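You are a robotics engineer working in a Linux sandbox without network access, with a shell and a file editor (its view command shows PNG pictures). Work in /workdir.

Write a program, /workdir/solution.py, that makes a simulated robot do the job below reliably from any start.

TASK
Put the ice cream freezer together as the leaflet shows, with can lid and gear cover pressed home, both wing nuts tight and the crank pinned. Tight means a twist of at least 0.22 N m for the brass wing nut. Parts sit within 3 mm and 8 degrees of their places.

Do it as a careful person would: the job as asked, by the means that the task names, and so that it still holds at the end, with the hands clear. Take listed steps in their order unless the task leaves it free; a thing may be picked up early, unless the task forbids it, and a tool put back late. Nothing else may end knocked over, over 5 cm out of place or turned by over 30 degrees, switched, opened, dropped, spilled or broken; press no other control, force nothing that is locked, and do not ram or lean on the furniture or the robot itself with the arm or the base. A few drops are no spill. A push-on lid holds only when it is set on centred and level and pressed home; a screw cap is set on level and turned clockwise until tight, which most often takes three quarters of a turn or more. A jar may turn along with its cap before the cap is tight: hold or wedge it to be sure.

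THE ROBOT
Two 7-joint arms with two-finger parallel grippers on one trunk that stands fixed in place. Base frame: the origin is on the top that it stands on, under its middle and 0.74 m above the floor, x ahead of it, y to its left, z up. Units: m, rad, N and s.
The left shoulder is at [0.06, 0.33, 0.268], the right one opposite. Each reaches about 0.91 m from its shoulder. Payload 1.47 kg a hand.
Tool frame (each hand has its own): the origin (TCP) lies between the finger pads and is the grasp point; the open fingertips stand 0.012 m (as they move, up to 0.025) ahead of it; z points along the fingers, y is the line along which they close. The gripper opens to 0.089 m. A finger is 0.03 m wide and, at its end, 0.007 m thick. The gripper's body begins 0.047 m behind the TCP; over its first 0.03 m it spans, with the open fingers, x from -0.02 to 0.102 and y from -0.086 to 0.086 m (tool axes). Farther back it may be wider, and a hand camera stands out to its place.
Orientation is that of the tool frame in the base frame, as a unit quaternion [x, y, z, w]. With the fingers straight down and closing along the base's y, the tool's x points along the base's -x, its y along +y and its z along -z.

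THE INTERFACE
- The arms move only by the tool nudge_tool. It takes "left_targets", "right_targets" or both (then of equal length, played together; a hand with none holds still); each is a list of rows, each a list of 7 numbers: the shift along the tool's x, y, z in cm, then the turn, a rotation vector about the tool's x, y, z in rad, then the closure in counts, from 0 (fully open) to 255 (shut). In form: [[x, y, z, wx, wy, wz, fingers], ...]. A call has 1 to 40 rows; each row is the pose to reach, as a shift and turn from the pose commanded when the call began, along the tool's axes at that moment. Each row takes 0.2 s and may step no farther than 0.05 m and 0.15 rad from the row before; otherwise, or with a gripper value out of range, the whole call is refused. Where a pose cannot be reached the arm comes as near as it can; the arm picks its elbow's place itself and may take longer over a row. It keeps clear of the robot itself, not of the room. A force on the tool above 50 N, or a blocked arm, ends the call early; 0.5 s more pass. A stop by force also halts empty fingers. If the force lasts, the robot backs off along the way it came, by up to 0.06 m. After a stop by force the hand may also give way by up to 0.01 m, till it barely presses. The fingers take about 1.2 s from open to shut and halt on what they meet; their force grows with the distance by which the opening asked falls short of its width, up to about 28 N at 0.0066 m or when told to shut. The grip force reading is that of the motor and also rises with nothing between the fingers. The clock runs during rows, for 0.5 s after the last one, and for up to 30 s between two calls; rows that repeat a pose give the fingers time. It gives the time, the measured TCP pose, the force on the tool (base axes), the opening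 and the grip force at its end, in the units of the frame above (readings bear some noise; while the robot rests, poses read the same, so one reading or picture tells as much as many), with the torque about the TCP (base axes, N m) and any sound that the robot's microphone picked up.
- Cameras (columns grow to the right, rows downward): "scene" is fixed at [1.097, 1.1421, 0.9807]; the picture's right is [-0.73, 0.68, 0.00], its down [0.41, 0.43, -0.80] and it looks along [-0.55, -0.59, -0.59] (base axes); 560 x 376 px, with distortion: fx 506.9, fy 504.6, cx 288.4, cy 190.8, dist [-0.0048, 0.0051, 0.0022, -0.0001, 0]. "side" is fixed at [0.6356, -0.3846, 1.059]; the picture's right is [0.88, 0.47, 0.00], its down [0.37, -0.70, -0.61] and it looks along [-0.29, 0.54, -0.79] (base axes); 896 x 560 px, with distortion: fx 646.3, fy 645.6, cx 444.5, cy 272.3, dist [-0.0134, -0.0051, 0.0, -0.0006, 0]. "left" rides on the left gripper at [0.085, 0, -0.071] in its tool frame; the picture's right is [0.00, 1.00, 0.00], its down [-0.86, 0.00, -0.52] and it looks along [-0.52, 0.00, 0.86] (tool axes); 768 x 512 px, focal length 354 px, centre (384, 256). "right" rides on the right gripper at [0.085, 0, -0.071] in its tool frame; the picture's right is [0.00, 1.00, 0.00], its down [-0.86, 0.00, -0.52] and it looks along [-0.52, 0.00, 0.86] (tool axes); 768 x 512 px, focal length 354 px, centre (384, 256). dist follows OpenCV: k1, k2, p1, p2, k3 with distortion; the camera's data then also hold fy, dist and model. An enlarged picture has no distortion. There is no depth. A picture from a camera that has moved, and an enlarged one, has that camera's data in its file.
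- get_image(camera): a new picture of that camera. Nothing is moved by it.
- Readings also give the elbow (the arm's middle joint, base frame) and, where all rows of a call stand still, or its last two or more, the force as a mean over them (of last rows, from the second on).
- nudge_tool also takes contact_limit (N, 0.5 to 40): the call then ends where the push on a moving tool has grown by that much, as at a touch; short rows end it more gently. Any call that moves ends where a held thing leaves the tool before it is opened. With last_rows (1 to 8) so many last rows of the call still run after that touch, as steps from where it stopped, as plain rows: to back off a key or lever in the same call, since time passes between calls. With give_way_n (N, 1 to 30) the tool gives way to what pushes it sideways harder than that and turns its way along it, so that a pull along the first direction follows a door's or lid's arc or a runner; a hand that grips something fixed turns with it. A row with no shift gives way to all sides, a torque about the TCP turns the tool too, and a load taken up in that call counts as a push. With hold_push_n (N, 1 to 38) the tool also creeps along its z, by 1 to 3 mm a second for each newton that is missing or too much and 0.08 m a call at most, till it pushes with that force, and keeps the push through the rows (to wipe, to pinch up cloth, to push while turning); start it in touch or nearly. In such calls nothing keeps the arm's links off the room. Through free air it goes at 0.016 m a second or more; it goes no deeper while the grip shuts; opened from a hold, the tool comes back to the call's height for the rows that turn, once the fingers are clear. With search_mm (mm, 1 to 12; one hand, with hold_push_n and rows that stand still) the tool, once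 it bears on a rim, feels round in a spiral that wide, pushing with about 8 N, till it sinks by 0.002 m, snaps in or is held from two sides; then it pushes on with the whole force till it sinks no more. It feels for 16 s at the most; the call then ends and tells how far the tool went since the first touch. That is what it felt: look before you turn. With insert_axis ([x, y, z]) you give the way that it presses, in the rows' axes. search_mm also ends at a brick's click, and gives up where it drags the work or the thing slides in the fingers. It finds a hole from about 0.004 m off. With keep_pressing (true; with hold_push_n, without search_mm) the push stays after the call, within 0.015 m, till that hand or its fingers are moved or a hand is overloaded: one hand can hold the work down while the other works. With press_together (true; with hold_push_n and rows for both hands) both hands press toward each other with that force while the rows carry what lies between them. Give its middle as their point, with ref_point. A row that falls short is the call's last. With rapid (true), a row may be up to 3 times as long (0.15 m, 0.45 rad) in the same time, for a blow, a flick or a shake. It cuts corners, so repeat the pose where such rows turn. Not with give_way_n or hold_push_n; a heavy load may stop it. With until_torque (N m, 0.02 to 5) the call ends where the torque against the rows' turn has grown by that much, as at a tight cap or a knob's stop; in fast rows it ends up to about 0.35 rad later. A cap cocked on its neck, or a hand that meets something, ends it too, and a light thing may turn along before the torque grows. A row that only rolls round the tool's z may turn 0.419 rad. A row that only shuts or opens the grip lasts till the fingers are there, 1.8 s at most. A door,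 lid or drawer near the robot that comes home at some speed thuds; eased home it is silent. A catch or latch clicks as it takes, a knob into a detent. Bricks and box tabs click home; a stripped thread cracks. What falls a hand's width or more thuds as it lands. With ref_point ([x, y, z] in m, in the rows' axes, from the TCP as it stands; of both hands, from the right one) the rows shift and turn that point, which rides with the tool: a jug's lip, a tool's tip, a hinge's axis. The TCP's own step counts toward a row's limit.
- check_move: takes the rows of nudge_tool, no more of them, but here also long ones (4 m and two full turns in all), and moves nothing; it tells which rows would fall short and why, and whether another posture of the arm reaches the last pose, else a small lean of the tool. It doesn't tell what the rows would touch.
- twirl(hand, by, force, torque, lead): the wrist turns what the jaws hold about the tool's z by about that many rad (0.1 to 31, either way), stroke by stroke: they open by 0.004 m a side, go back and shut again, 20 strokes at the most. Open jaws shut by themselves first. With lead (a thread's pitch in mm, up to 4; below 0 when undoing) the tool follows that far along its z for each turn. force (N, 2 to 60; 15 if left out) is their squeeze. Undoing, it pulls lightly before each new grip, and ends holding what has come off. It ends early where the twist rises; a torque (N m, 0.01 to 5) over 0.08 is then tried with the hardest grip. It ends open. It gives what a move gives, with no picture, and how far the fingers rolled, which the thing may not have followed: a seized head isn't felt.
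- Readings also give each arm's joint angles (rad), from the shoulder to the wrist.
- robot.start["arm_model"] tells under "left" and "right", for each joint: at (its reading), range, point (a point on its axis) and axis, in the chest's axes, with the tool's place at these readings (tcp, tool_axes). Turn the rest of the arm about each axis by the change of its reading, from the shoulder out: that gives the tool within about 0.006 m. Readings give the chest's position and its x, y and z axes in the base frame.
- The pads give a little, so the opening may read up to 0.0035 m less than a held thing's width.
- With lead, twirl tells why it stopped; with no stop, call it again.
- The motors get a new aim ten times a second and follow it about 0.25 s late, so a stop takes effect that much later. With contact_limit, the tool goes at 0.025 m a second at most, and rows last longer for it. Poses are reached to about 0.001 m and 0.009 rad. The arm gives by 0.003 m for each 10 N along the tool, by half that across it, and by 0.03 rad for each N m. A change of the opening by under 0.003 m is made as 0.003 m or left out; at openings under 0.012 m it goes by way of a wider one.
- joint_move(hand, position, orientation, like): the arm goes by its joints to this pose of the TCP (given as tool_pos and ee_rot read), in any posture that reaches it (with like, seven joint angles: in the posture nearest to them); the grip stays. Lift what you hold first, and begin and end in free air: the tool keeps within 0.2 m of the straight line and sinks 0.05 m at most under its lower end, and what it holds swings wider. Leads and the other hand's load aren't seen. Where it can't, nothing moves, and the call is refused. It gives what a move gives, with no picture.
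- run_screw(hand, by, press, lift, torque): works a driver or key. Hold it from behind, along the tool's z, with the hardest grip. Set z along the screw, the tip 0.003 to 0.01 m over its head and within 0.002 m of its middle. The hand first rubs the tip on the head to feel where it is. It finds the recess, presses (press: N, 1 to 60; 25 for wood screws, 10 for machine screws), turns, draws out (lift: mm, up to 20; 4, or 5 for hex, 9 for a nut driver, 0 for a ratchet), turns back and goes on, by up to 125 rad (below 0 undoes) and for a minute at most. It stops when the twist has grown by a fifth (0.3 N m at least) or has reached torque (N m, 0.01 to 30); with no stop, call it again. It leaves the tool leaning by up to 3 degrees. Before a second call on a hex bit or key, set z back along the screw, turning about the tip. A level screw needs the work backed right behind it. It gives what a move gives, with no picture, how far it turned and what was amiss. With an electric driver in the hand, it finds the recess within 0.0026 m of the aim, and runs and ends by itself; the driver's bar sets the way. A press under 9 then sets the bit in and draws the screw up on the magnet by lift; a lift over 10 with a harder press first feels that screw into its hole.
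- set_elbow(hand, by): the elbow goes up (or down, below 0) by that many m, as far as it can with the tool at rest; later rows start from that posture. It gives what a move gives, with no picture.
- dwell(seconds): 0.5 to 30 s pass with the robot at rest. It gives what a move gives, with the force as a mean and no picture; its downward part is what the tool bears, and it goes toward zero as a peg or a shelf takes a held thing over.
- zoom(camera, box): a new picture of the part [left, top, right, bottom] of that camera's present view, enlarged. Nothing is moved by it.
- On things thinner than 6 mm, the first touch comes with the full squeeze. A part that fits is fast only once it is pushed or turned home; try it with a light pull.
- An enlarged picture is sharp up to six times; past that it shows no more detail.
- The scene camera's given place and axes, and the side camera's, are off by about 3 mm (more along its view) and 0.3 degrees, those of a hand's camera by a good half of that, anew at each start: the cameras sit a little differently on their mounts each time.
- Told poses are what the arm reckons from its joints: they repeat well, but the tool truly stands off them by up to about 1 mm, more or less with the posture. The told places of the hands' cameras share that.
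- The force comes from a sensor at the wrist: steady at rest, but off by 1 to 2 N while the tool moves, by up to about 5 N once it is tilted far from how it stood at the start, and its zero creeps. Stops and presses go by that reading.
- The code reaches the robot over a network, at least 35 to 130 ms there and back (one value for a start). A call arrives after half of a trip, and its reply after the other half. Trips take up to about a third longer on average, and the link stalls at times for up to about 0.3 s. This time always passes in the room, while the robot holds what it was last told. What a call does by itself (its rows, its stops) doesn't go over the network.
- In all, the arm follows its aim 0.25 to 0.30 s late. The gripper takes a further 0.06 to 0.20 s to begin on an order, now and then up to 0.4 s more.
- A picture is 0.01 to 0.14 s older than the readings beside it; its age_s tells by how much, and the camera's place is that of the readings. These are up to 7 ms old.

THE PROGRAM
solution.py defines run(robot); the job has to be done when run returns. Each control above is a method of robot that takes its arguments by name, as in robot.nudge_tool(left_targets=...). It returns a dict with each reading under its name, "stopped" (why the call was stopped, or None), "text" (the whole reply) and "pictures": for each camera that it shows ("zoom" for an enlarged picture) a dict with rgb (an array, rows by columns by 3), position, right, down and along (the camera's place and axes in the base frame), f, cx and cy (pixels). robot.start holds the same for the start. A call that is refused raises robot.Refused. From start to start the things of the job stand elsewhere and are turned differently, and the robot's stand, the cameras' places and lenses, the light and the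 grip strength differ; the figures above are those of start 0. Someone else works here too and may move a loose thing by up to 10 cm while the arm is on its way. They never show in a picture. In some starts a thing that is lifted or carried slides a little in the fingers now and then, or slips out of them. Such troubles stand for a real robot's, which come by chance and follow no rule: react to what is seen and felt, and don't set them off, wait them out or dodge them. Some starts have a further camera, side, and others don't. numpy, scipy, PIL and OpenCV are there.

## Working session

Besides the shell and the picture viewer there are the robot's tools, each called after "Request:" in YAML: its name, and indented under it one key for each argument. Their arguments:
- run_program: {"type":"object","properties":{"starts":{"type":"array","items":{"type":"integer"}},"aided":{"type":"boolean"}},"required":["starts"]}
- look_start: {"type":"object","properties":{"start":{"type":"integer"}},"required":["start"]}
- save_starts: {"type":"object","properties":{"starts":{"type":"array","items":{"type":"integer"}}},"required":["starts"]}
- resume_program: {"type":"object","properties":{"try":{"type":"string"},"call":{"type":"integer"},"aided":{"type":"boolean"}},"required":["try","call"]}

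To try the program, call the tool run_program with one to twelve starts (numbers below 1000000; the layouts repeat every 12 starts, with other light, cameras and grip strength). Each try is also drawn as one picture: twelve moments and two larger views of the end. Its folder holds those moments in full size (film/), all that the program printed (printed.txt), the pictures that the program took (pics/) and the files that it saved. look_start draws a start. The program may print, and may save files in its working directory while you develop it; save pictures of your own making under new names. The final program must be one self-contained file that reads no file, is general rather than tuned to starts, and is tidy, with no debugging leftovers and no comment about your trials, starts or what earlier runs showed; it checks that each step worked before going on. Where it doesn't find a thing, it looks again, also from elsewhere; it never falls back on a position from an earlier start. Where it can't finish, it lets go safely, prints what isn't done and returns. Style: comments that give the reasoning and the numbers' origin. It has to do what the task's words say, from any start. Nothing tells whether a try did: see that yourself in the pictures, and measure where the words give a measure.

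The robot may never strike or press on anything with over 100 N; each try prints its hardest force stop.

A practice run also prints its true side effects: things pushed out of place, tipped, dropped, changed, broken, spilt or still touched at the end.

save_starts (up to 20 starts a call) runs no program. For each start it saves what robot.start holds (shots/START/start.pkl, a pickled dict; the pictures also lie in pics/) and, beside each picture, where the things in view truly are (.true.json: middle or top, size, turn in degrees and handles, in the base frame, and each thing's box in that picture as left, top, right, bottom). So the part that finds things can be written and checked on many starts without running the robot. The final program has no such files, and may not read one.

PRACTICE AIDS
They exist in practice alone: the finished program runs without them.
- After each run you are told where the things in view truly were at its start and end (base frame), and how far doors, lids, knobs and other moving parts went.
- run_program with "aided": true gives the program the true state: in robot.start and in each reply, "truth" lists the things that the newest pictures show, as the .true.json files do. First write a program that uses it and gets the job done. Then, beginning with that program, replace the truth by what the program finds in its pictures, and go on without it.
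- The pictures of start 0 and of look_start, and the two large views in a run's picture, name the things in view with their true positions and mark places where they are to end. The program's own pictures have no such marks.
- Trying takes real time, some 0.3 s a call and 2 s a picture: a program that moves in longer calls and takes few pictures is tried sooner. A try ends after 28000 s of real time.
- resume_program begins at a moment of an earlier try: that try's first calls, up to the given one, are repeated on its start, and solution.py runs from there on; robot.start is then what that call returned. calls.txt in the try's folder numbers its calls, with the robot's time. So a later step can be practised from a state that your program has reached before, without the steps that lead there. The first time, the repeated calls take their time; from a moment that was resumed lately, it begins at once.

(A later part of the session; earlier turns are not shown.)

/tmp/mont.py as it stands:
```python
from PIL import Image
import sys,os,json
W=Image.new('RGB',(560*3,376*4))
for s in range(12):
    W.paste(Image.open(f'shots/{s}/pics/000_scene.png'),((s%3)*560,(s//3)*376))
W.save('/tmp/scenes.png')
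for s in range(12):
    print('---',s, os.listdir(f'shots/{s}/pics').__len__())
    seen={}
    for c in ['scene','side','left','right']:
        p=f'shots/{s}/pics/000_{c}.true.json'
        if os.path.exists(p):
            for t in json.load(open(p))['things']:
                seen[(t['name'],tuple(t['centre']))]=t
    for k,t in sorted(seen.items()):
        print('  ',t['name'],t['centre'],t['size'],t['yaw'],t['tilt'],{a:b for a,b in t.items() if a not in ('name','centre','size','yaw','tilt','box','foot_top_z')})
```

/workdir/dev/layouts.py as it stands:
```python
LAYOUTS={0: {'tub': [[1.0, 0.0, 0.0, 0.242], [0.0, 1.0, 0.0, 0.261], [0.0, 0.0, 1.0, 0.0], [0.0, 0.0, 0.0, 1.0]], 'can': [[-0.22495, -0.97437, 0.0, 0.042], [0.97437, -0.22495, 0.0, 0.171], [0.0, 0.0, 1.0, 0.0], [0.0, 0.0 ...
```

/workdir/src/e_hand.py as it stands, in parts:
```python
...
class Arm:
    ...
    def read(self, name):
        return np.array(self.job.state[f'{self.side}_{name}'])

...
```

```bash
cd /workdir; cat src/e_hand.py src/f_parts.py src/g_plan.py src/h_job.py
```

```text
# ---------------------------------------------------------------------------
# Moving and looking
# ---------------------------------------------------------------------------

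def counts(width):
    """The closure for an opening, from the gripper's own readings."""
    return float(np.interp(width, (0, .0187, .030, .0439, .0668, OPEN), (255, 201, 169, 128, 64, 0)))


class Arm:
    """One arm with its hand and camera."""

    def __init__(self, job, side):
        self.job, self.side = job, side
        self.chain = Chain(job.robot.start, side)
        self.other = None
        self.aim = self.pose                # the pose last commanded: rows count from it
        self.closure = counts(self.width)
        self.mount = MOUNT
        self.held = None                    # name of the part in the hand
        self.hold = None                    # its pose in the tool frame
        self.rest = self.joints             # the posture in which it waits for the other arm

    def read(self, name):
        return np.array(self.job.state[f'{self.side}_{name}'])

    @property
    def pose(self):
        T = move(*self.read('tool_pos'))
        T[:3, :3] = Rotation.from_quat(self.read('ee_rot')).as_matrix()
        return T

    @property
    def joints(self):
        return self.read('joint angles')

    @property
    def width(self):
        return min(max(float(self.read('width')), 0), OPEN)

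    @property
    def force(self):
        return self.read('wrist_force')

    def room(self, without=(), parked=False):
        """The room for the hand as it is; parked counts on the other arm being parked."""
        things = [(SHAPES[name], T) for name, T in self.job.places.items() if name not in (*without, self.held)]
        room = Room(self, things, self.other.rest if parked else self.other.joints)
        return room.holding(self.width, SHAPES.get(self.held), self.hold)

    def _settle(self, aim):
        """Note what is commanded now: aim, unless the tool has ended clearly elsewhere."""
        off = inv(aim) @ self.pose
        self.aim = aim if norm(off[:3, 3]) < .0025 and norm(rotvec(off)) < .025 else self.pose

    def play(self, poses, **options):
        """Go through poses, one row each; returns the reply."""
        for first in range(0, len(poses), 40):
            steps = [inv(self.aim) @ T for T in poses[first:first + 40]]
            rows = [[*map(float, T[:3, 3] * 100), *map(float, rotvec(T)), self.closure] for T in steps]
            reply = self.job.call('nudge_tool', **{f'{self.side}_targets': rows}, **options)
            if reply['stopped'] or 'hold_push_n' in options:
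                self.aim = self.pose
                break
            self._settle(poses[first:first + 40][-1])
        return reply

    def glide(self, *goals, step=.03, spin=.12, **options):
        """Go straight through the goals, in rows of at most step (m) and spin (rad)."""
        return self.play(line([self.aim, *goals], step, spin), **options)

    def jaws(self, width):
        self.closure = counts(width)
        return self.play([self.aim])

    def travel(self, goal):
        """Bring the arm to the posture goal through free air."""
        for _ in range(4):
            way = self.room().route(self.joints, goal)
            if way is None:
                raise Trouble(f'the {self.side} arm finds no free way')
            if all(self._swing(a, b) for a, b in zip(way, way[1:])):
                return
        raise Trouble(f'the {self.side} arm does not get where it should')

    def _swing(self, a, b):
        """One straight way in joint space, in pieces that the robot takes as they are."""
        T = self.chain.pose(b)
        path = self.chain.balls(np.linspace(a, b, 9))[1][:, :3, 3]
        bow = norm(path - np.linspace(path[0], path[-1], 9)).max()
        if bow > .1 or path[:, 2].min() < path[[0, -1], 2].min() - .025:
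            return self._swing(a, (a + b) / 2) and self._swing((a + b) / 2, b)
        try:
            reply = self.job.call('joint_move', hand=self.side, position=T[:3, 3].tolist(), like=b.tolist(),
                                  orientation=Rotation.from_matrix(T[:3, :3]).as_quat().tolist())
        except self.job.robot.Refused as refusal:
            raise Trouble(f'the {self.side} arm refuses a way: {refusal}') from None
        self._settle(T)
        if reply['stopped'] and not self.held:
            raise Trouble(f'the {self.side} arm was stopped on its way: {reply["stopped"]}')
        return not reply['stopped'] and np.abs(self.joints - b).max() < .15

    def picture(self, points=None, rim=.006):
        """A view from the hand camera; given points, one enlarged to show them and a rim round them."""
        if points is None:
            picture = self.job.call('get_image', camera=self.side)['pictures'][self.side]
        else:
            lens = self.job.robot.start['pictures'][self.side]
            size = np.array(lens['rgb'].shape[1::-1])
            p = apply(inv(self.pose @ self.mount), np.atleast_2d(points))
            depth = np.maximum(p[:, 2:], .03)
            pixels, extra = lens['f'] * p[:, :2] / depth + (lens['cx'], lens['cy']), lens['f'] * rim / depth
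            low, high = np.clip((pixels - extra).min(0), 0, size), np.clip((pixels + extra).max(0), 0, size)
            half = size / 2 * np.clip(((high - low) / size).max(), 1 / 6, 1)
            if half[0] > .45 * size[0]:
                return self.picture()
            middle = np.clip((low + high) / 2, half, size - half)
            window = [int(round(x)) for x in (*(middle - half), *(middle + half))]
            picture = self.job.call('zoom', camera=self.side, box=window)['pictures']['zoom']
        view = View(picture, self.pose @ self.mount)
        view.blockers = [(hand_shape(self.width), self.pose)]
        return view

    def calibrate(self):
        """Find how the camera truly sits on the hand from the outline of the open fingers."""
        fingers = FingerLines()
        views = [self.picture(apply(self.pose, lines.reshape(-1, 3))) for lines in (fingers.ends[:4], fingers.ends[4:])]
        for view in views:
            view.place(self.mount)
            view.blockers = []
        # The mount is off by some 1 mm across the view, 2 mm along it and 2 mrad.
        T, quality = fit(fingers, np.eye(4), views, (.0012, .0012, .0025, .002, .002, .002), axes=MOUNT[:3, :3])
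        if quality > .7:
            self.mount = inv(T) @ self.mount
        return quality > .7


# ---------------------------------------------------------------------------
# How each part rests, how it may be held and where it belongs
# ---------------------------------------------------------------------------

def pointing(yaw, lean=0.0):
    """Fingers down, the camera on the side that yaw points to; lean swings the hand to that side."""
    return turn(EZ * yaw) @ turn(EY * lean) @ turn(EX * math.pi)


def at(x=0, y=0, z=0, about=EZ, by=0):
    """A pose from mm and degrees."""
    return move(x * MM, y * MM, z * MM) @ turn(about * by * DEG)


def turns(count):
    return [at(by=360 * k / count) for k in range(count)]


@dataclass(eq=False)
class Grip:
    pose: np.ndarray                # of the tool, in the part's frame
    width: float                    # of the part between the fingers
    spare: float                    # how much wider they open to take it
    final: bool                     # whether it can be fitted like this
    cost: float


def grips(point, yaw, leans, width, reach=0, shift=0, spare=16, final=True, cost=0.0):
    """Grips on point (a pose) from above, leaning toward yaw, with the camera on either side.

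    The fingertips pass the point by reach, and their middle line passes it shift to the side (mm).
    """
    slide = move(shift * MM, 0, reach * MM - fingertip(width * MM))
    return [Grip(point @ pointing(yaw * DEG, lean * DEG) @ slide @ roll, width * MM, spare * MM, final, cost)
            for lean in leans for roll in turns(2)]


@dataclass
class Part:
    rests: list                     # poses in which it lies still on the table
    twins: list                     # turns that leave it as it is
    grips: list
    seats: list                     # where it may end, in the tub's frame
    way_in: np.ndarray              # from its seat back to where it is clear of the others


def anyhow(x, z):
    """A seat in which the part may be turned any way."""
    return [at(x, 0, z) @ T for T in turns(12)]


UPRIGHT = [at()]
ROUND = turns(12)
HANDLE = at(0, 48, -80, EX, -90)
NUT = dict(
    rests=[at(), at(z=9, about=EX, by=90)], twins=turns(2), way_in=.025 * EZ,
    # It is turned by its hub. It is stood up by its wing tips, which lie only 9 mm over the
    # table before and 17 mm after, so a corner of the pads has to take them.
    grips=grips(at(z=2.5), 0, [0], 18)[:1] + grips(at(z=17), 90, [20, 28], 47.5, 5, 9, 12, final=False)
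    + grips(at(z=17), 90, [90], 47.5, 7, spare=12, final=False))
PARTS = {
    'tub': Part(UPRIGHT, [at()], [grip for yaw in (45, 67.5, 112.5, 135, 225, 247.5, 270, 292.5, 315)
                                  for grip in grips(at(by=yaw - 90) @ at(0, 87, 170, EX, -4), 0, [0], 10.5, spare=24)],
                [], EZ),
    # The can is wider than the jaws open, so it is taken by its wall.
    'can': Part(UPRIGHT, ROUND, grips(at(0, 45.3, 132), 0, [0], 5.5, spare=20), anyhow(0, 13), .2 * EZ),
    'dasher': Part([at(z=31.8, about=EY, by=90) @ at(by=45)], turns(4),
                   grips(at(z=184), 45, [22, 32, 55, 68], 8.5, 12, spare=20), anyhow(0, 16), .19 * EZ),
    'lid': Part(UPRIGHT, ROUND, grips(at(z=14), 0, [0], 28)[:1], anyhow(0, 159), .085 * EZ),
    'frame': Part(UPRIGHT, [at()], grips(at(z=12), 90, [0], 60) + grips(at(z=16), 90, [15, -15], 60, cost=.5),
                  [at(z=200)], .042 * EZ),
    'nut 1': Part(seats=anyhow(-106, 216), **NUT),
    'nut 2': Part(seats=anyhow(106, 216), **NUT),
    # Only the thin first 11 mm of the fingers fit into the housing beside the gear's hub.
    'gear': Part(UPRIGHT, ROUND, grips(at(z=17.5), 0, [0], 20)[:1], anyhow(0, 204), .045 * EZ),
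    'cover': Part(UPRIGHT, ROUND, grips(at(z=19.5), 0, [0], 16.5)[:1], anyhow(0, 226), .03 * EZ),
    # The crank is stood up by its handle, so that its hub can then be taken by the sides.
    'crank': Part([at(z=9.9, about=EX, by=96)] + [at(z=13, about=EY, by=by) for by in (90, -90)], [at()],
                  grips(at(), 90, [65], 23.7, 1, -3) + grips(at(), 90, [45], 23.7, -1, -4, cost=.5)
                  + [grip for yaw in (0, 180) for lean, reach, shift in ((45, 4, 6), (65, 4, 2), (90, 9, 0))
                     for grip in grips(HANDLE, yaw, [lean], 23, reach, shift, final=False)],
                  [at(0, 108.8, 220.3)], .052 * EY),
    # The fingertips have to stay above the crank's hub, 6 mm over the shaft.
    'pin': Part(UPRIGHT, ROUND, grips(at(z=30.5), 0, [0], 12.2)[:1], anyhow(0, 0), .04 * EZ),
}
PARTS['pin'].seats = [at(0, 126.6, 203.6) @ T for T in ROUND]


# ---------------------------------------------------------------------------
# Planning: which hand takes a part how, and where it changes its grip
# ---------------------------------------------------------------------------

BACK = .07          # from this far behind a grip the camera has it in the middle of its picture

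# One arm's visit to a pose of the part: from posture, the tool goes straight to tool.
Visit = namedtuple('Visit', 'cost arm grip posture tool')


def best(visits):
    return min(filter(None, visits), key=lambda visit: visit.cost, default=None)


class Planner:
    """Plans the moves of one part among the things as they stand now."""

    def __init__(self, job, name):
        self.job, self.name = job, name
        self.part, self.shape = PARTS[name], SHAPES[name]
        self.rooms = {arm: arm.room([name], parked=True) for arm in job.arms}
        self.known = {}

    def _visit(self, arm, grip, tool, spare, way_in, picking, stroke=0.0):
        """The empty hand comes or goes along its own z, the full one along way_in."""
        room = self.rooms[arm]
        empty = [tool @ move(z=-BACK), tool]
        full = [tool, move(*way_in) @ tool]
        turning = [tool @ turn(EZ * stroke * share) for share in (0, .5, 1)] if stroke else [tool]
        shut, wide = room.holding(grip.width), room.holding(grip.width + spare)
        if shut.hand_gap([tool])[0] < 0:
            return None
        # The table's height is known better than any thing's place, hence 0.01 m to its credit.
        gap = min(wide.hand_gap(line(empty, .012, 1) + line(turning, 1, .3), -.01).min(),
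                  shut.hand_gap(line(full, .012, 1), -.01).min())
        if gap < .0005:
            return None
        poses = empty + full[1:] if picking else full[::-1] + turning[1:] + [turning[-1] @ move(z=-.05)]
        found = room.holding(grip.width + spare).postures(poses, arm.joints)
        if found is None:
            return None
        return Visit(found[0] + grip.cost + 3 * max(1 - gap / .012, 0) ** 2, arm, grip, found[1], tool)

    def take(self, arm, grip, T):
        return best(self._visit(arm, grip, T @ twin @ grip.pose, grip.spare, .04 * EZ, True) for twin in self.part.twins)

    def lay(self, arm, grip, T):
        """Setting the part down on the table at T."""
        room = self.rooms[arm].holding(grip.width, self.shape, inv(grip.pose))
        tools = [T @ twin @ grip.pose for twin in self.part.twins[:4]]
        return best(self._visit(arm, grip, tool, grip.spare, .04 * EZ, False)
                    for tool in tools if room.hand_gap([tool], -1)[0] > .008)

    def seat(self, arm, grip):
        """Fitting the part."""
        tub = self.job.places['tub']
        stroke = math.pi if self.name.startswith('nut') else 0.0
        return best(self._visit(arm, grip, tub @ T @ grip.pose, .003, tub[:3, :3] @ self.part.way_in, False, stroke)
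                    for T in self.part.seats)

    def _once(self, method, *arguments):
        key = method, *(x.tobytes() if isinstance(x, np.ndarray) else x for x in arguments)
            self.known[key] = method(*arguments)

    def stops(self, T):
        """Poses on free table at which the part may wait for a new grip, in a mixed order."""
        spots = self.job.spots(self.name, T[:3, 3])
        poses = [move(*spot) @ yaw @ move(*-apply(rest, self.shape.middle) * (1, 1, 0)) @ rest
                 for spot in spots for yaw in turns(12) for rest in self.part.rests]
        return [poses[k] for k in np.random.default_rng(0).permutation(len(poses))]

    def hops(self, T, count):
        """The cheapest way found from T to the seat in count hops: (cost, first take, its end), or None."""
        ways = []
        pairs = [(arm, grip) for arm in self.job.arms for grip in self.part.grips if grip.final or count > 1]
        if count == 1:
            for arm, grip in pairs:
                take = self._once(self.take, arm, grip, T)
                end = take and self._once(self.seat, arm, grip)
                if end:
                    ways.append((take.cost + end.cost, take, None))
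        else:
            takes = sorted(filter(None, (self._once(self.take, *pair, T) for pair in pairs)), key=lambda take: take.cost)
            for stop in self.waiting if takes else ():
                for take in takes[:6]:
                    end = self._once(self.lay, take.arm, take.grip, stop)
                    rest = end and self._once(self.hops, stop, count - 1)
                    if rest:
                        ways.append((take.cost + end.cost + rest[0], take, stop))
                    if end:
                        break
                if len(ways) >= (8 if count == self.depth else 2):
                    break
        return min(ways, key=lambda way: way[0], default=None)

    def plan(self):
        """The first hop of a good way: how to take the part, and where to set it down (None: its seat)."""
        T = self.job.places[self.name]
        self.waiting, ways = self.stops(T), []
        for self.depth in (1, 2, 3):
            way = self.hops(T, self.depth)
            ways += [way] if way else []
            if ways and min(way[0] for way in ways) < 4.5 * self.depth + 5:
                break
        if not ways:
            raise Trouble(f'no hand can take the {self.name} to its place')
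        return min(ways, key=lambda way: way[0])


class Job:
    def __init__(self, robot):
        self.robot, self.state = robot, robot.start
        self.places = {}
        self.wall = []
        self.table = None
        self.arms = self.left, self.right = Arm(self, 'left'), Arm(self, 'right')
        self.left.other, self.right.other = self.right, self.left

    def call(self, name, **arguments):
        reply = getattr(self.robot, name)(**arguments)
        if 'left_tool_pos' in reply:
            self.state = reply
        return reply

    def take_stock(self):
        """Work out from the things' places where there is table, and where the wall may be."""
        ahead = self.places['tub'][:3, 0]
        feet = [arm.chain.foot for arm in self.arms]
        self.table = Delaunay(np.array([T[:3, 3] for T in self.places.values()] + feet)[:, :2])
        # The wall is behind both the leaflet's stand and the arms' feet.
        rear = min(ahead @ self.places['leaflet'][:3, 3] - .19, *(ahead @ foot - .07 for foot in feet))
        self.wall = [(ahead, rear)]

    def spots(self, name, near, count=5):
        """Open spots on the table, in easy reach."""
        grid = np.mgrid[-.2:.9:.02, -.6:.9:.02, 0:1].reshape(3, -1).T
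        grid = grid[self.table.find_simplex(grid[:, :2]) >= 0]
        things = np.concatenate([apply(T, SHAPES[other].cloud()[0][::5]) for other, T in self.places.items()
                                 if other != name] + [TRUNK[:5, :3]]) * (1, 1, 0)
        free = cKDTree(things).query(grid)[0] - SHAPES[name].radius
        reach = np.min([norm(grid - arm.chain.foot) for arm in self.arms], 0)
        merit = np.minimum(free, .1) - .5 * np.clip(np.abs(reach - .38) - .08, 0, 1) - .03 * norm(grid - near)
        merit[(free < .02) | (reach < .2)] = -9
        spots = []
        while len(spots) < count and merit.max() > -9:
            spots.append(grid[merit.argmax()])
            merit[norm(grid - spots[-1]) < .12] = -9
        return spots

    def choose_rests(self):
        """Waiting postures: upper arm upright, hand high on the arm's own side, shoulder bulge off the tub."""
        tub = self.places['tub']
        for arm in self.arms:
            mirror = arm.chain.mirror
            out = heading(tub[:3, 0]) - mirror * 60 * DEG if arm is self.left else -30 * DEG
            shoulder = heading(tub[:3, 3] - arm.chain.foot) - 10 * DEG if arm is self.left else out
            arm.rest = np.array([mirror * shoulder, -.15, mirror * (out - shoulder), 1.6, 0, 1.5, 0])
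```

```bash
cd /workdir; cat dev/common.py dev/fake.py dev/photo.py dev/viz.py dev/mont.py; cat /tmp/t.py; python3 -c "
exec(open('dev/layouts.py').read())
for s in LAYOUTS: print(s, list(LAYOUTS[s].keys()) if isinstance(LAYOUTS[s],dict) else type(LAYOUTS[s]))" | head -3; head -c 1500 dev/layouts.py
```

```text
def true_places(truth):
    P={}
    for t in truth:
        n=t['name']; c=np.array(t['centre']); Y=turn(EZ*t['yaw']*DEG); base=move(c[0],c[1],0)
        if n=='ice cream tub': P['tub']=base@Y@turn(-EZ*90*DEG)
        elif n=='gear frame': P['frame']=base@Y@turn(-EZ*90*DEG)@move(y=-.053)
        elif n=='ice cream dasher': P['dasher']=move(*c)@Y@turn(EY*90*DEG)@turn(EZ*45*DEG)@move(z=-.103)
        elif n=='freezer crank': P['crank']=move(*c)@Y@turn(-EZ*90*DEG)@turn(EY*90*DEG)@move(y=-.0297,z=.040)
        elif n=='brass wing nut': P['nut 2' if 'nut 1' in P else 'nut 1']=move(*c)@Y@turn(EX*90*DEG)@move(z=-.012)
        elif n=='leaflet': P['leaflet']=base@Y@turn(-EZ*90*DEG)@move(x=.0965)
        else:
            k={'cream can':'can','cream can lid':'lid','bevel gear':'gear','gear cover':'cover','crank pin':'pin','pin block':'block'}.get(n)
            if k: P[k]=base@Y
    return P
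import json, pickle, time
np.set_printoptions(precision=3,suppress=True,linewidth=170)
def layout_of(start):
    # the layout is told by the truth of the tub
    t=true_places(start['truth'])
    return min(LAYOUTS,key=lambda s:sum(norm(np.array(LAYOUTS[s][k])[:2,3]-t[k][:2,3]) for k in t if k[:3]!='nut' and k not in('leaflet','block')))
def aid(job,s=None):
    s=layout_of(job.robot.start) if s is None else s
    job.places={k:np.array(T) for k,T in LAYOUTS[s].items()}
    L=job.places['leaflet']; n=job.places['tub'][:3,0]
    job.wall=[(n,n@L[:3,3]-.2)]
    print('layout',s)
def save_view(view,name,arm=None,**extra):
    cv2.imwrite(name+'.png',view.rgb[...,::-1])
    j=dict(position=view.pose[:3,3].tolist(),right=view.pose[:3,0].tolist(),down=view.pose[:3,1].tolist(),along=view.pose[:3,2].tolist(),f=view.f,cx=view.centre[0]+.5,cy=view.centre[1]+.5,**extra)
    if arm: j.update(side=arm.side,tool=arm.pose.tolist(),width=arm.width,joints=arm.joints.tolist(),mount=arm.mount.tolist())
    json.dump(j,open(name+'.json','w'))
import pickle
class Fake:
    class Refused(Exception): pass
    def __init__(s,n):
        s.start=pickle.load(open(f'/workdir/shots/{n}/start.pkl','rb')); s.st=dict(s.start); s.ch={k:Chain(s.start,k) for k in('left','right')}; s.t=0; s.calls=0
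        s.aim={k:s.ch[k].pose(np.array(s.st[k+'_joint angles'])) for k in s.ch}
        for k in s.ch: s.set(k,np.array(s.st[k+'_joint angles']))
        s.start=dict(s.st)
    def set(s,h,q):
        T=s.ch[h].pose(q); s.st=dict(s.st); s.st[h+'_joint angles']=q; s.st[h+'_tool_pos']=T[:3,3]; s.st[h+'_ee_rot']=Rotation.from_matrix(T[:3,:3]).as_quat(); s.st['time_s']=s.t; s.calls+=1
    def joint_move(s,hand,position,orientation,like):
        s.t+=.8+1.1*np.abs(np.array(like)-s.st[hand+'_joint angles']).max(); s.set(hand,np.array(like)); s.aim[hand]=s.ch[hand].pose(np.array(like)); return s.st
    def nudge_tool(s,**k):
        for h in s.ch:
            rows=k.get(h+'_targets')
            if not rows: continue
            q=np.array(s.st[h+'_joint angles'])
            for r in rows:
                T=s.aim[h]@move(*np.array(r[:3])/100)@turn(r[3:6]); Q,ok=s.ch[h].solve(T,q[None],10); q=Q[0]; s.t+=.2
                if not ok[0]: print('FAKE: row not reached',h,q)
            s.aim[h]=T; s.t+=.5; s.set(h,q); s.st[h+'_width']=float(np.interp(rows[-1][6],(0,64,128,169,201,255),(OPEN,.0668,.0439,.03,.0187,0)))
        return s.st
    def get_image(s,camera): s.t+=2; return {'pictures':{camera:s.start['pictures'][camera]}}
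    def zoom(s,camera,box): s.t+=2; return {'pictures':{'zoom':s.start['pictures'][camera]}}
def aim_at(arm,point,dist,yaw,lean):
    C=pointing(yaw,lean)@arm.mount; C[:3,3]=point-C[:3,2]*dist
    return C@inv(arm.mount)
def run(robot,s=None):
    job=Job(robot); aid(job,s); real=s is None
    for arm in job.arms:
        if real:
            ok=arm.calibrate(); d=inv(MOUNT)@arm.mount; print(arm.side,ok,d[:3,3]*1000,rotvec(d)*1000)
    todo=[('crank',None,.15),('pin',None,.11),('cover',None,.12),('gear',None,.12),('frame',None,.2),('nut 1',None,.11),('lid',None,.15),('dasher',None,.2),('can',(0,0,.14),.17),('tub',(0,0,.15),.26)]
    home={a.side:a.joints for a in job.arms}; last=None
    for name,pt,dist in todo:
        T=job.places[name]; S=SHAPES[name]; p=apply(T,S.middle if pt is None else pt); n=0
        arm=job.left if p[1]>.1 else job.right
        if last and last is not arm: last.travel(home[last.side])
        last=arm
        for yaw,lean in ((0,-31),(0,25),(72,5),(144,25),(216,5),(288,25)):
            t=time.time(); room=arm.room()
            for dy,dl,dd in((0,0,1),(20,0,1),(-20,0,1),(0,0,1.3),(0,-20,1),(30,-20,1.3),(-30,-20,1.3),(180,0,1.2)):
                G=aim_at(arm,p,dist*dd,(yaw+dy)*DEG,(lean+dl)*DEG)
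                r=room.hand_gap(G[None])[0]>.012 and room.postures([G],arm.joints)
                if r: break
            if not r: print(name,yaw,'none'); continue
            try: arm.travel(r[1])
            except Trouble as e: print(name,yaw,e); continue
            if not real: print(name,yaw,'cost %.2f'%r[0],r[1],'t %.2f'%(time.time()-t)); continue
            key=name.replace(' ','')
            pts=apply(T,S.faces.reshape(-1,3))
            save_view(arm.picture(pts),f'{key}_{n}',arm)
            for k,(c,rim) in enumerate({'frame':[((0,0,.02),.035),((0,.12,.02),.02),((.105,0,.008),.02),((-.105,0,.008),.02)],'tub':[((.105,0,.205),.025),((-.105,0,.205),.025),((0,.088,.19),.025)],'crank':[((0,0,0),.02)],'dasher':[((0,0,.01),.03),((0,0,.195),.02)]}.get(name,[])):
                c=apply(T,c); v=View(robot.start['pictures'][arm.side],arm.pose@arm.mount)
                if v.inside(v.project(c),30) and n%2==(k%2): save_view(arm.picture(c,rim),f'{key}_{n}_{k}',arm)
            n+=1
        print(name,n,job.state['time_s'])
    print(job.state['text'][-300:] if real else robot.t)
import numpy as np, json, cv2
from scipy.spatial.transform import Rotation as Rot
np.set_printoptions(precision=4,suppress=True,linewidth=170)
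class Cam:
    def __init__(s,name):
        s.j=j=json.load(open(name+'.json')); s.img=cv2.imread(name+'.png'); s.c=np.array(j['position']); s.M=np.array([j['right'],j['down'],j['along']]); s.f=j['f']; s.fy=j.get('fy',s.f); s.cx=j['cx']; s.cy=j['cy']
    def pr(s,P):
        q=(np.asarray(P)-s.c)@s.M.T; return np.stack([s.cx+s.f*q[...,0]/q[...,2],s.cy+s.fy*q[...,1]/q[...,2]],-1)
    def z(s,P): return (np.asarray(P)-s.c)@s.M[2]
    def ray(s,u,v): return np.array([(u-s.cx)/s.f,(v-s.cy)/s.fy,1])@s.M
    def at(s,u,v,z=0):
        r=s.ray(u,v); return s.c+r*(z-s.c[2])/r[2]
    def tool(s,h): st=s.j['state']; return np.array(st[h+'_tool_pos']),Rot.from_quat(st[h+'_ee_rot']).as_matrix()
    def rect(s,o,ex,ey,xr,yr,sc,step=.01,grid=True):
        xs=np.arange(xr[0],xr[1],1/sc); ys=np.arange(yr[0],yr[1],1/sc)
        P=o+xs[None,:,None]*ex+ys[:,None,None]*ey; uv=(s.pr(P)-.5).astype(np.float32)
        im=cv2.remap(s.img,uv[...,0],uv[...,1],cv2.INTER_CUBIC); ov=im.copy()
        if grid:
            for x in np.arange(np.ceil(xr[0]/step),xr[1]/step):
                u=int(round((x*step-xr[0])*sc)); cv2.line(ov,(u,0),(u,len(ys)),(0,255,255) if x%5 else (255,0,255),1); cv2.putText(im,'%g'%round(x*step*1000),(u+1,12),0,.35,(0,0,255)); cv2.putText(ov,'%g'%round(x*step*1000),(u+1,12),0,.35,(0,0,255))
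            for y in np.arange(np.ceil(yr[0]/step),yr[1]/step):
                v=int(round((y*step-yr[0])*sc)); cv2.line(ov,(0,v),(len(xs),v),(0,255,255) if y%5 else (255,0,255),1); cv2.putText(im,'%g'%round(y*step*1000),(1,v-1),0,.35,(0,0,255)); cv2.putText(ov,'%g'%round(y*step*1000),(1,v-1),0,.35,(0,0,255))
        return cv2.addWeighted(im,.7,ov,.3,0)
import sys
from PIL import Image
# usage: mont.py out cols width files...
out,cols,w=sys.argv[1],int(sys.argv[2]),int(sys.argv[3]); fs=sys.argv[4:]
ims=[Image.open(f).convert('RGB') for f in fs]
h=max(int(i.height*w/i.width) for i in ims)
W=Image.new('RGB',(cols*w,((len(ims)+cols-1)//cols)*h))
for k,i in enumerate(ims): W.paste(i.resize((w,int(i.height*w/i.width)),Image.LANCZOS),((k%cols)*w,(k//cols)*h))
W.save(out)
import sys
exec(open('/workdir/solution.py').read()); exec(open('/workdir/dev/fake.py').read())
ORDER=['can','dasher','lid','frame','nut 1','nut 2','gear','cover','crank','pin']
d,rot=float(sys.argv[1]),float(sys.argv[2])
for n in map(int,sys.argv[3:]):
    job=Job(Fake(n)); job.places={k:np.array(T) for k,T in LAYOUTS[n%12].items()}; job.take_stock()
    tub=job.places['tub']
    if n not in(6,9): job.places['tub']=move(d*.85,-d*.52)@tub@at(by=rot)
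    job.choose_rests()
    for a in job.arms: job.robot.set(a.side,a.rest)
    job.state=job.robot.st
    out=f'{n}: rest gaps {[float(a.room().arm_gap(a.rest[None])[0].round(3)) for a in job.arms]} '
    for name in ORDER:
        t=time.time(); P=Planner(job,name)
        seats=[(P._once(P.seat,a,g)) for a in job.arms for g in P.part.grips if g.final]
        sb=best(seats)
        if sb is None: out+=f'| {name} NO SEAT '
        else:
            try:
                c,take,stop=P.plan(); out+=f'| {name} {take.arm.side[0]}{P.part.grips.index(take.grip)} d{P.depth} {c:.1f} ({take.cost:.1f}/{sb.arm.side[0]}{sb.cost:.1f}) {time.time()-t:.0f}s '
            except Trouble: out+=f'| {name} NO TAKE {time.time()-t:.0f}s '
        job.places[name]=job.places['tub']@PARTS[name].seats[0]@(at(z=-6) if name[:3]=='nut' else at())
    print(out,flush=True)
0 ['tub', 'can', 'dasher', 'frame', 'gear', 'crank', 'pin', 'lid', 'nut 1', 'nut 2', 'cover', 'block', 'leaflet']
1 ['tub', 'can', 'dasher', 'frame', 'gear', 'crank', 'pin', 'nut 1', 'nut 2', 'cover', 'leaflet', 'lid', 'block']
2 ['tub', 'can', 'dasher', 'frame', 'gear', 'crank', 'pin', 'lid', 'nut 1', 'nut 2', 'cover', 'block', 'leaflet']
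LAYOUTS={0: {'tub': [[1.0, 0.0, 0.0, 0.242], [0.0, 1.0, 0.0, 0.261], [0.0, 0.0, 1.0, 0.0], [0.0, 0.0, 0.0, 1.0]], 'can': [[-0.22495, -0.97437, 0.0, 0.042], [0.97437, -0.22495, 0.0, 0.171], [0.0, 0.0, 1.0, 0.0], [0.0, 0.0, 0.0, 1.0]], 'dasher': [[0.707, 0.707, 0.01745, 0.4092], [0.01234, 0.01234, -0.99985, 0.24098], [-0.70711, 0.70711, 0.0, 0.032], [0.0, 0.0, 0.0, 1.0]], 'frame': [[1.0, 0.0, 0.0, 0.265], [0.0, 1.0, 0.0, 0.41], [0.0, 0.0, 1.0, 0.0], [0.0, 0.0, 0.0, 1.0]], 'gear': [[-0.98481, 0.17365, 0.0, 0.39], [-0.17365, -0.98481, 0.0, 0.649], [0.0, 0.0, 1.0, 0.0], [0.0, 0.0, 0.0, 1.0]], 'crank': [[0.0, 0.20791, 0.97815, 0.41682], [-0.0, 0.97815, -0.20791, 0.45072], [-1.0, 0.0, 0.0, 0.013], [0.0, 0.0, 0.0, 1.0]], 'pin': [[0.98481, -0.17365, 0.0, 0.186], [0.17365, 0.98481, 0.0, 0.603], [0.0, 0.0, 1.0, 0.0], [0.0, 0.0, 0.0, 1.0]], 'lid': [[-0.9703, -0.24192, 0.0, 0.333], [0.24192, -0.9703, 0.0, -0.172], [0.0, 0.0, 1.0, 0.0], [0.0, 0.0, 0.0, 1.0]], 'nut 1': [[0.77715, 0.0, -0.62932, 0.32855], [-0.62932, 0.0, -0.77715, 0.11533], [0.0, 1.0, 0.0, 0.009], [0.0, 0.0, 0.0, 1.0]], 'nut 2': [[0.19081, 0.0, -0.98163, 0.49178], [-0.98163, 0.0, -0.19081, 0.41229], [0.0, 1.0, 0.0, 0.009], [0.0, 0.0, 0.0, 1.0]], 'cover': [[0.12187, -0.99255, 0.0, 0.186], [0.99255, 0.12187, 0.0, 0.696], [0.0, 0.0, 1.0, 0.0], [0.0, 0.0, 0.0, 1.0]], 'block': [[0.0, -1.0, 0.0, 0.382], [1.0, 0.0, 0.0, 0.57], [0.0, 0.0, 1.0, 0.0], [0.0, 0.0, 0.0, 1.0]], 'leaflet': [[1.0, 0.0, 0.0, 0.03], [0.0, 1.0, 0.0, 0.66], [0.
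```

View /workdir/start0/pics/000_side.png

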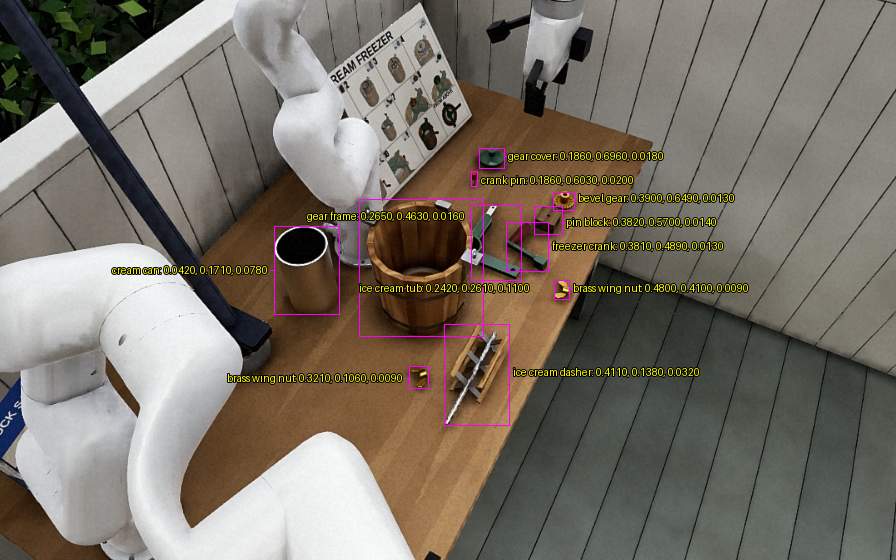

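View /workdir/start0/pics/000_scene.png

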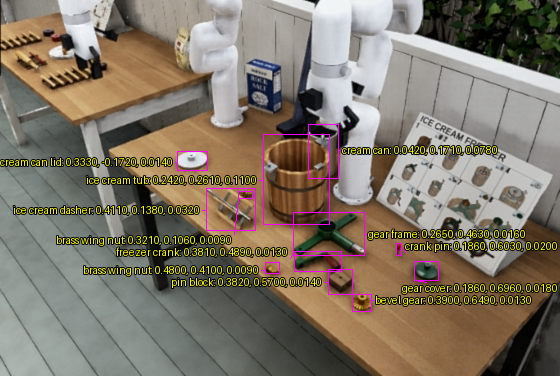

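```bash
cd /workdir; ls pics runs runs/008_start6 | head -150; cat runs/008_start6/printed.txt | head -40; tail -5 runs/008_start6/calls.txt
```

```text
pics:

runs:
002_start6
003_start9
005_start0
006_start0
007_start0
008_start6

runs/008_start6:
calls.txt
can_0.json
can_0.png
cover_0.json
cover_0.png
cover_1.json
cover_1.png
cover_2.json
cover_2.png
cover_3.json
cover_3.png
cover_4.json
cover_4.png
cover_5.json
cover_5.png
crank_0.json
crank_0.png
crank_0_0.json
crank_0_0.png
crank_1.json
crank_1.png
crank_2.json
crank_2.png
crank_2_0.json
crank_2_0.png
crank_3.json
crank_3.png
crank_4.json
crank_4.png
crank_4_0.json
crank_4_0.png
crank_5.json
crank_5.png
dasher_0.json
dasher_0.png
dasher_0_0.json
dasher_0_0.png
dasher_1.json
dasher_1.png
dasher_1_1.json
dasher_1_1.png
dasher_2.json
dasher_2.png
dasher_2_0.json
dasher_2_0.png
dasher_3.json
dasher_3.png
dasher_3_1.json
dasher_3_1.png
dasher_4.json
dasher_4.png
dasher_4_0.json
dasher_4_0.png
dasher_5.json
dasher_5.png
dasher_5_1.json
dasher_5_1.png
film
film.png
frame_0.json
frame_0.png
frame_0_0.json
frame_0_0.png
frame_0_2.json
frame_0_2.png
frame_1.json
frame_1.png
frame_1_1.json
frame_1_1.png
frame_1_3.json
frame_1_3.png
frame_2.json
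frame_2.png
frame_2_0.json
frame_2_0.png
frame_2_2.json
frame_2_2.png
frame_3.json
frame_3.png
frame_3_1.json
frame_3_1.png
frame_4.json
frame_4.png
frame_4_0.json
frame_4_0.png
frame_4_2.json
frame_4_2.png
frame_5.json
frame_5.png
frame_5_1.json
frame_5_1.png
frame_5_3.json
frame_5_3.png
gear_0.json
gear_0.png
gear_1.json
gear_1.png
gear_2.json
gear_2.png
gear_3.json
gear_3.png
gear_4.json
gear_4.png
gear_5.json
gear_5.png
lid_0.json
lid_0.png
lid_1.json
lid_1.png
lid_2.json
lid_2.png
lid_3.json
lid_3.png
lid_4.json
lid_4.png
lid_5.json
lid_5.png
nut1_0.json
nut1_0.png
nut1_1.json
nut1_1.png
nut1_2.json
nut1_2.png
nut1_3.json
nut1_3.png
nut1_4.json
nut1_4.png
nut1_5.json
nut1_5.png
pics
pin_0.json
pin_0.png
pin_1.json
pin_1.png
pin_2.json
pin_2.png
pin_3.json
pin_3.png
pin_4.json
layout 6
left True [ 0.185 -0.246 -1.006] [ 0.097 -0.595 -2.402]
right True [ 0.638 -0.287  0.014] [-0.086 -0.052 -0.829]
crank 6 29.0
pin 6 58.5
cover 6 86.7
gear 6 112.9
frame 6 141.4
nut 1 6 184.2
lid 6 213.1
dasher 6 235.3
can 0 the left arm was stopped on its way: stopped (left hand): the arm was blocked (upper arm on something outside); the commanded pose is now the measured one
can 72 the left arm was stopped on its way: stopped (left hand): the arm was blocked (upper arm on something outside); the commanded pose is now the measured one
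can 144 the left arm was stopped on its way: stopped (left hand): the arm was blocked (upper arm on something outside); the commanded pose is now the measured one
can 216 none
can 288 the left arm was stopped on its way: stopped (left hand): the arm was blocked (upper arm on something outside); the commanded pose is now the measured one
can 1 279.1
tub 6 309.5

right_grasp_force: 0.1
right_joint angles: [0.508, -0.148, -0.066, 2.15, 0.466, 1.124, 1.501]
right_elbow: [0.069, -0.3289, 0.5659]
chest position: [0.0001, -0.0, 0.268]
chest axes: [[1.0, 0.0, 0.0], [0.0, 1.0, 0.0], [0.0, 0.0, 1.0]]
hardest press of base, trunk or arm so far: 153 N
stops so far: 4
201 303.6 s zoom
202 303.8 s zoom
203 309.5 s joint_move
204 309.6 s zoom
205 309.8 s zoom
```

```bash
cd /workdir; R=runs/008_start6; python3 dev/mont.py /tmp/m.png 4 400 $R/crank_1.png $R/crank_3.png $R/pin_1.png $R/cover_1.png $R/gear_1.png $R/frame_1.png $R/frame_0_0.png $R/nut1_1.png $R/nut1_3.png $R/lid_1.png $R/dasher_1.png $R/tub_1.png $R/tub_0.png $R/can_0.png $R/frame_1_1.png $R/tub_0_0.png; ls runs/005_start0 runs/006_start0 runs/007_start0 | head -80
```

```text
runs/005_start0:
calls.txt
film
film.png
fing0.json
fing0.png
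fing128.json
fing128.png
fing170.json
fing170.png
fing200.json
fing200.png
fing230.json
fing230.png
fing255.json
fing255.png
fing64.json
fing64.png
grip0.json
grip0.png
grip1.json
grip1.png
grip2.json
grip2.png
pics
printed.txt
rob0scene.json
rob0scene.png
rob0side.json
rob0side.png
rob1scene.json
rob1scene.png
rob1side.json
rob1side.png
solution.py

runs/006_start0:
arm0.json
arm0.png
arm1.json
arm1.png
arm1scene.json
arm1scene.png
arm1side.json
arm1side.png
arm2.json
arm2.png
arm3.json
arm3.png
arm3scene.json
arm3scene.png
arm3side.json
arm3side.png
calls.txt
dash1.json
dash1.png
dash2.json
dash2.png
film
film.png
frame1.json
frame1.png
frame1b.json
frame1b.png
frame1c.json
frame1c.png
frame2.json
frame2.png
frame2b.json
frame2b.png
frame2c.json
frame2c.png
lid0.json
lid0.png
lid1.json
lid1.png
nut0.json
nut0.png
nut1.json
nut1.png
```

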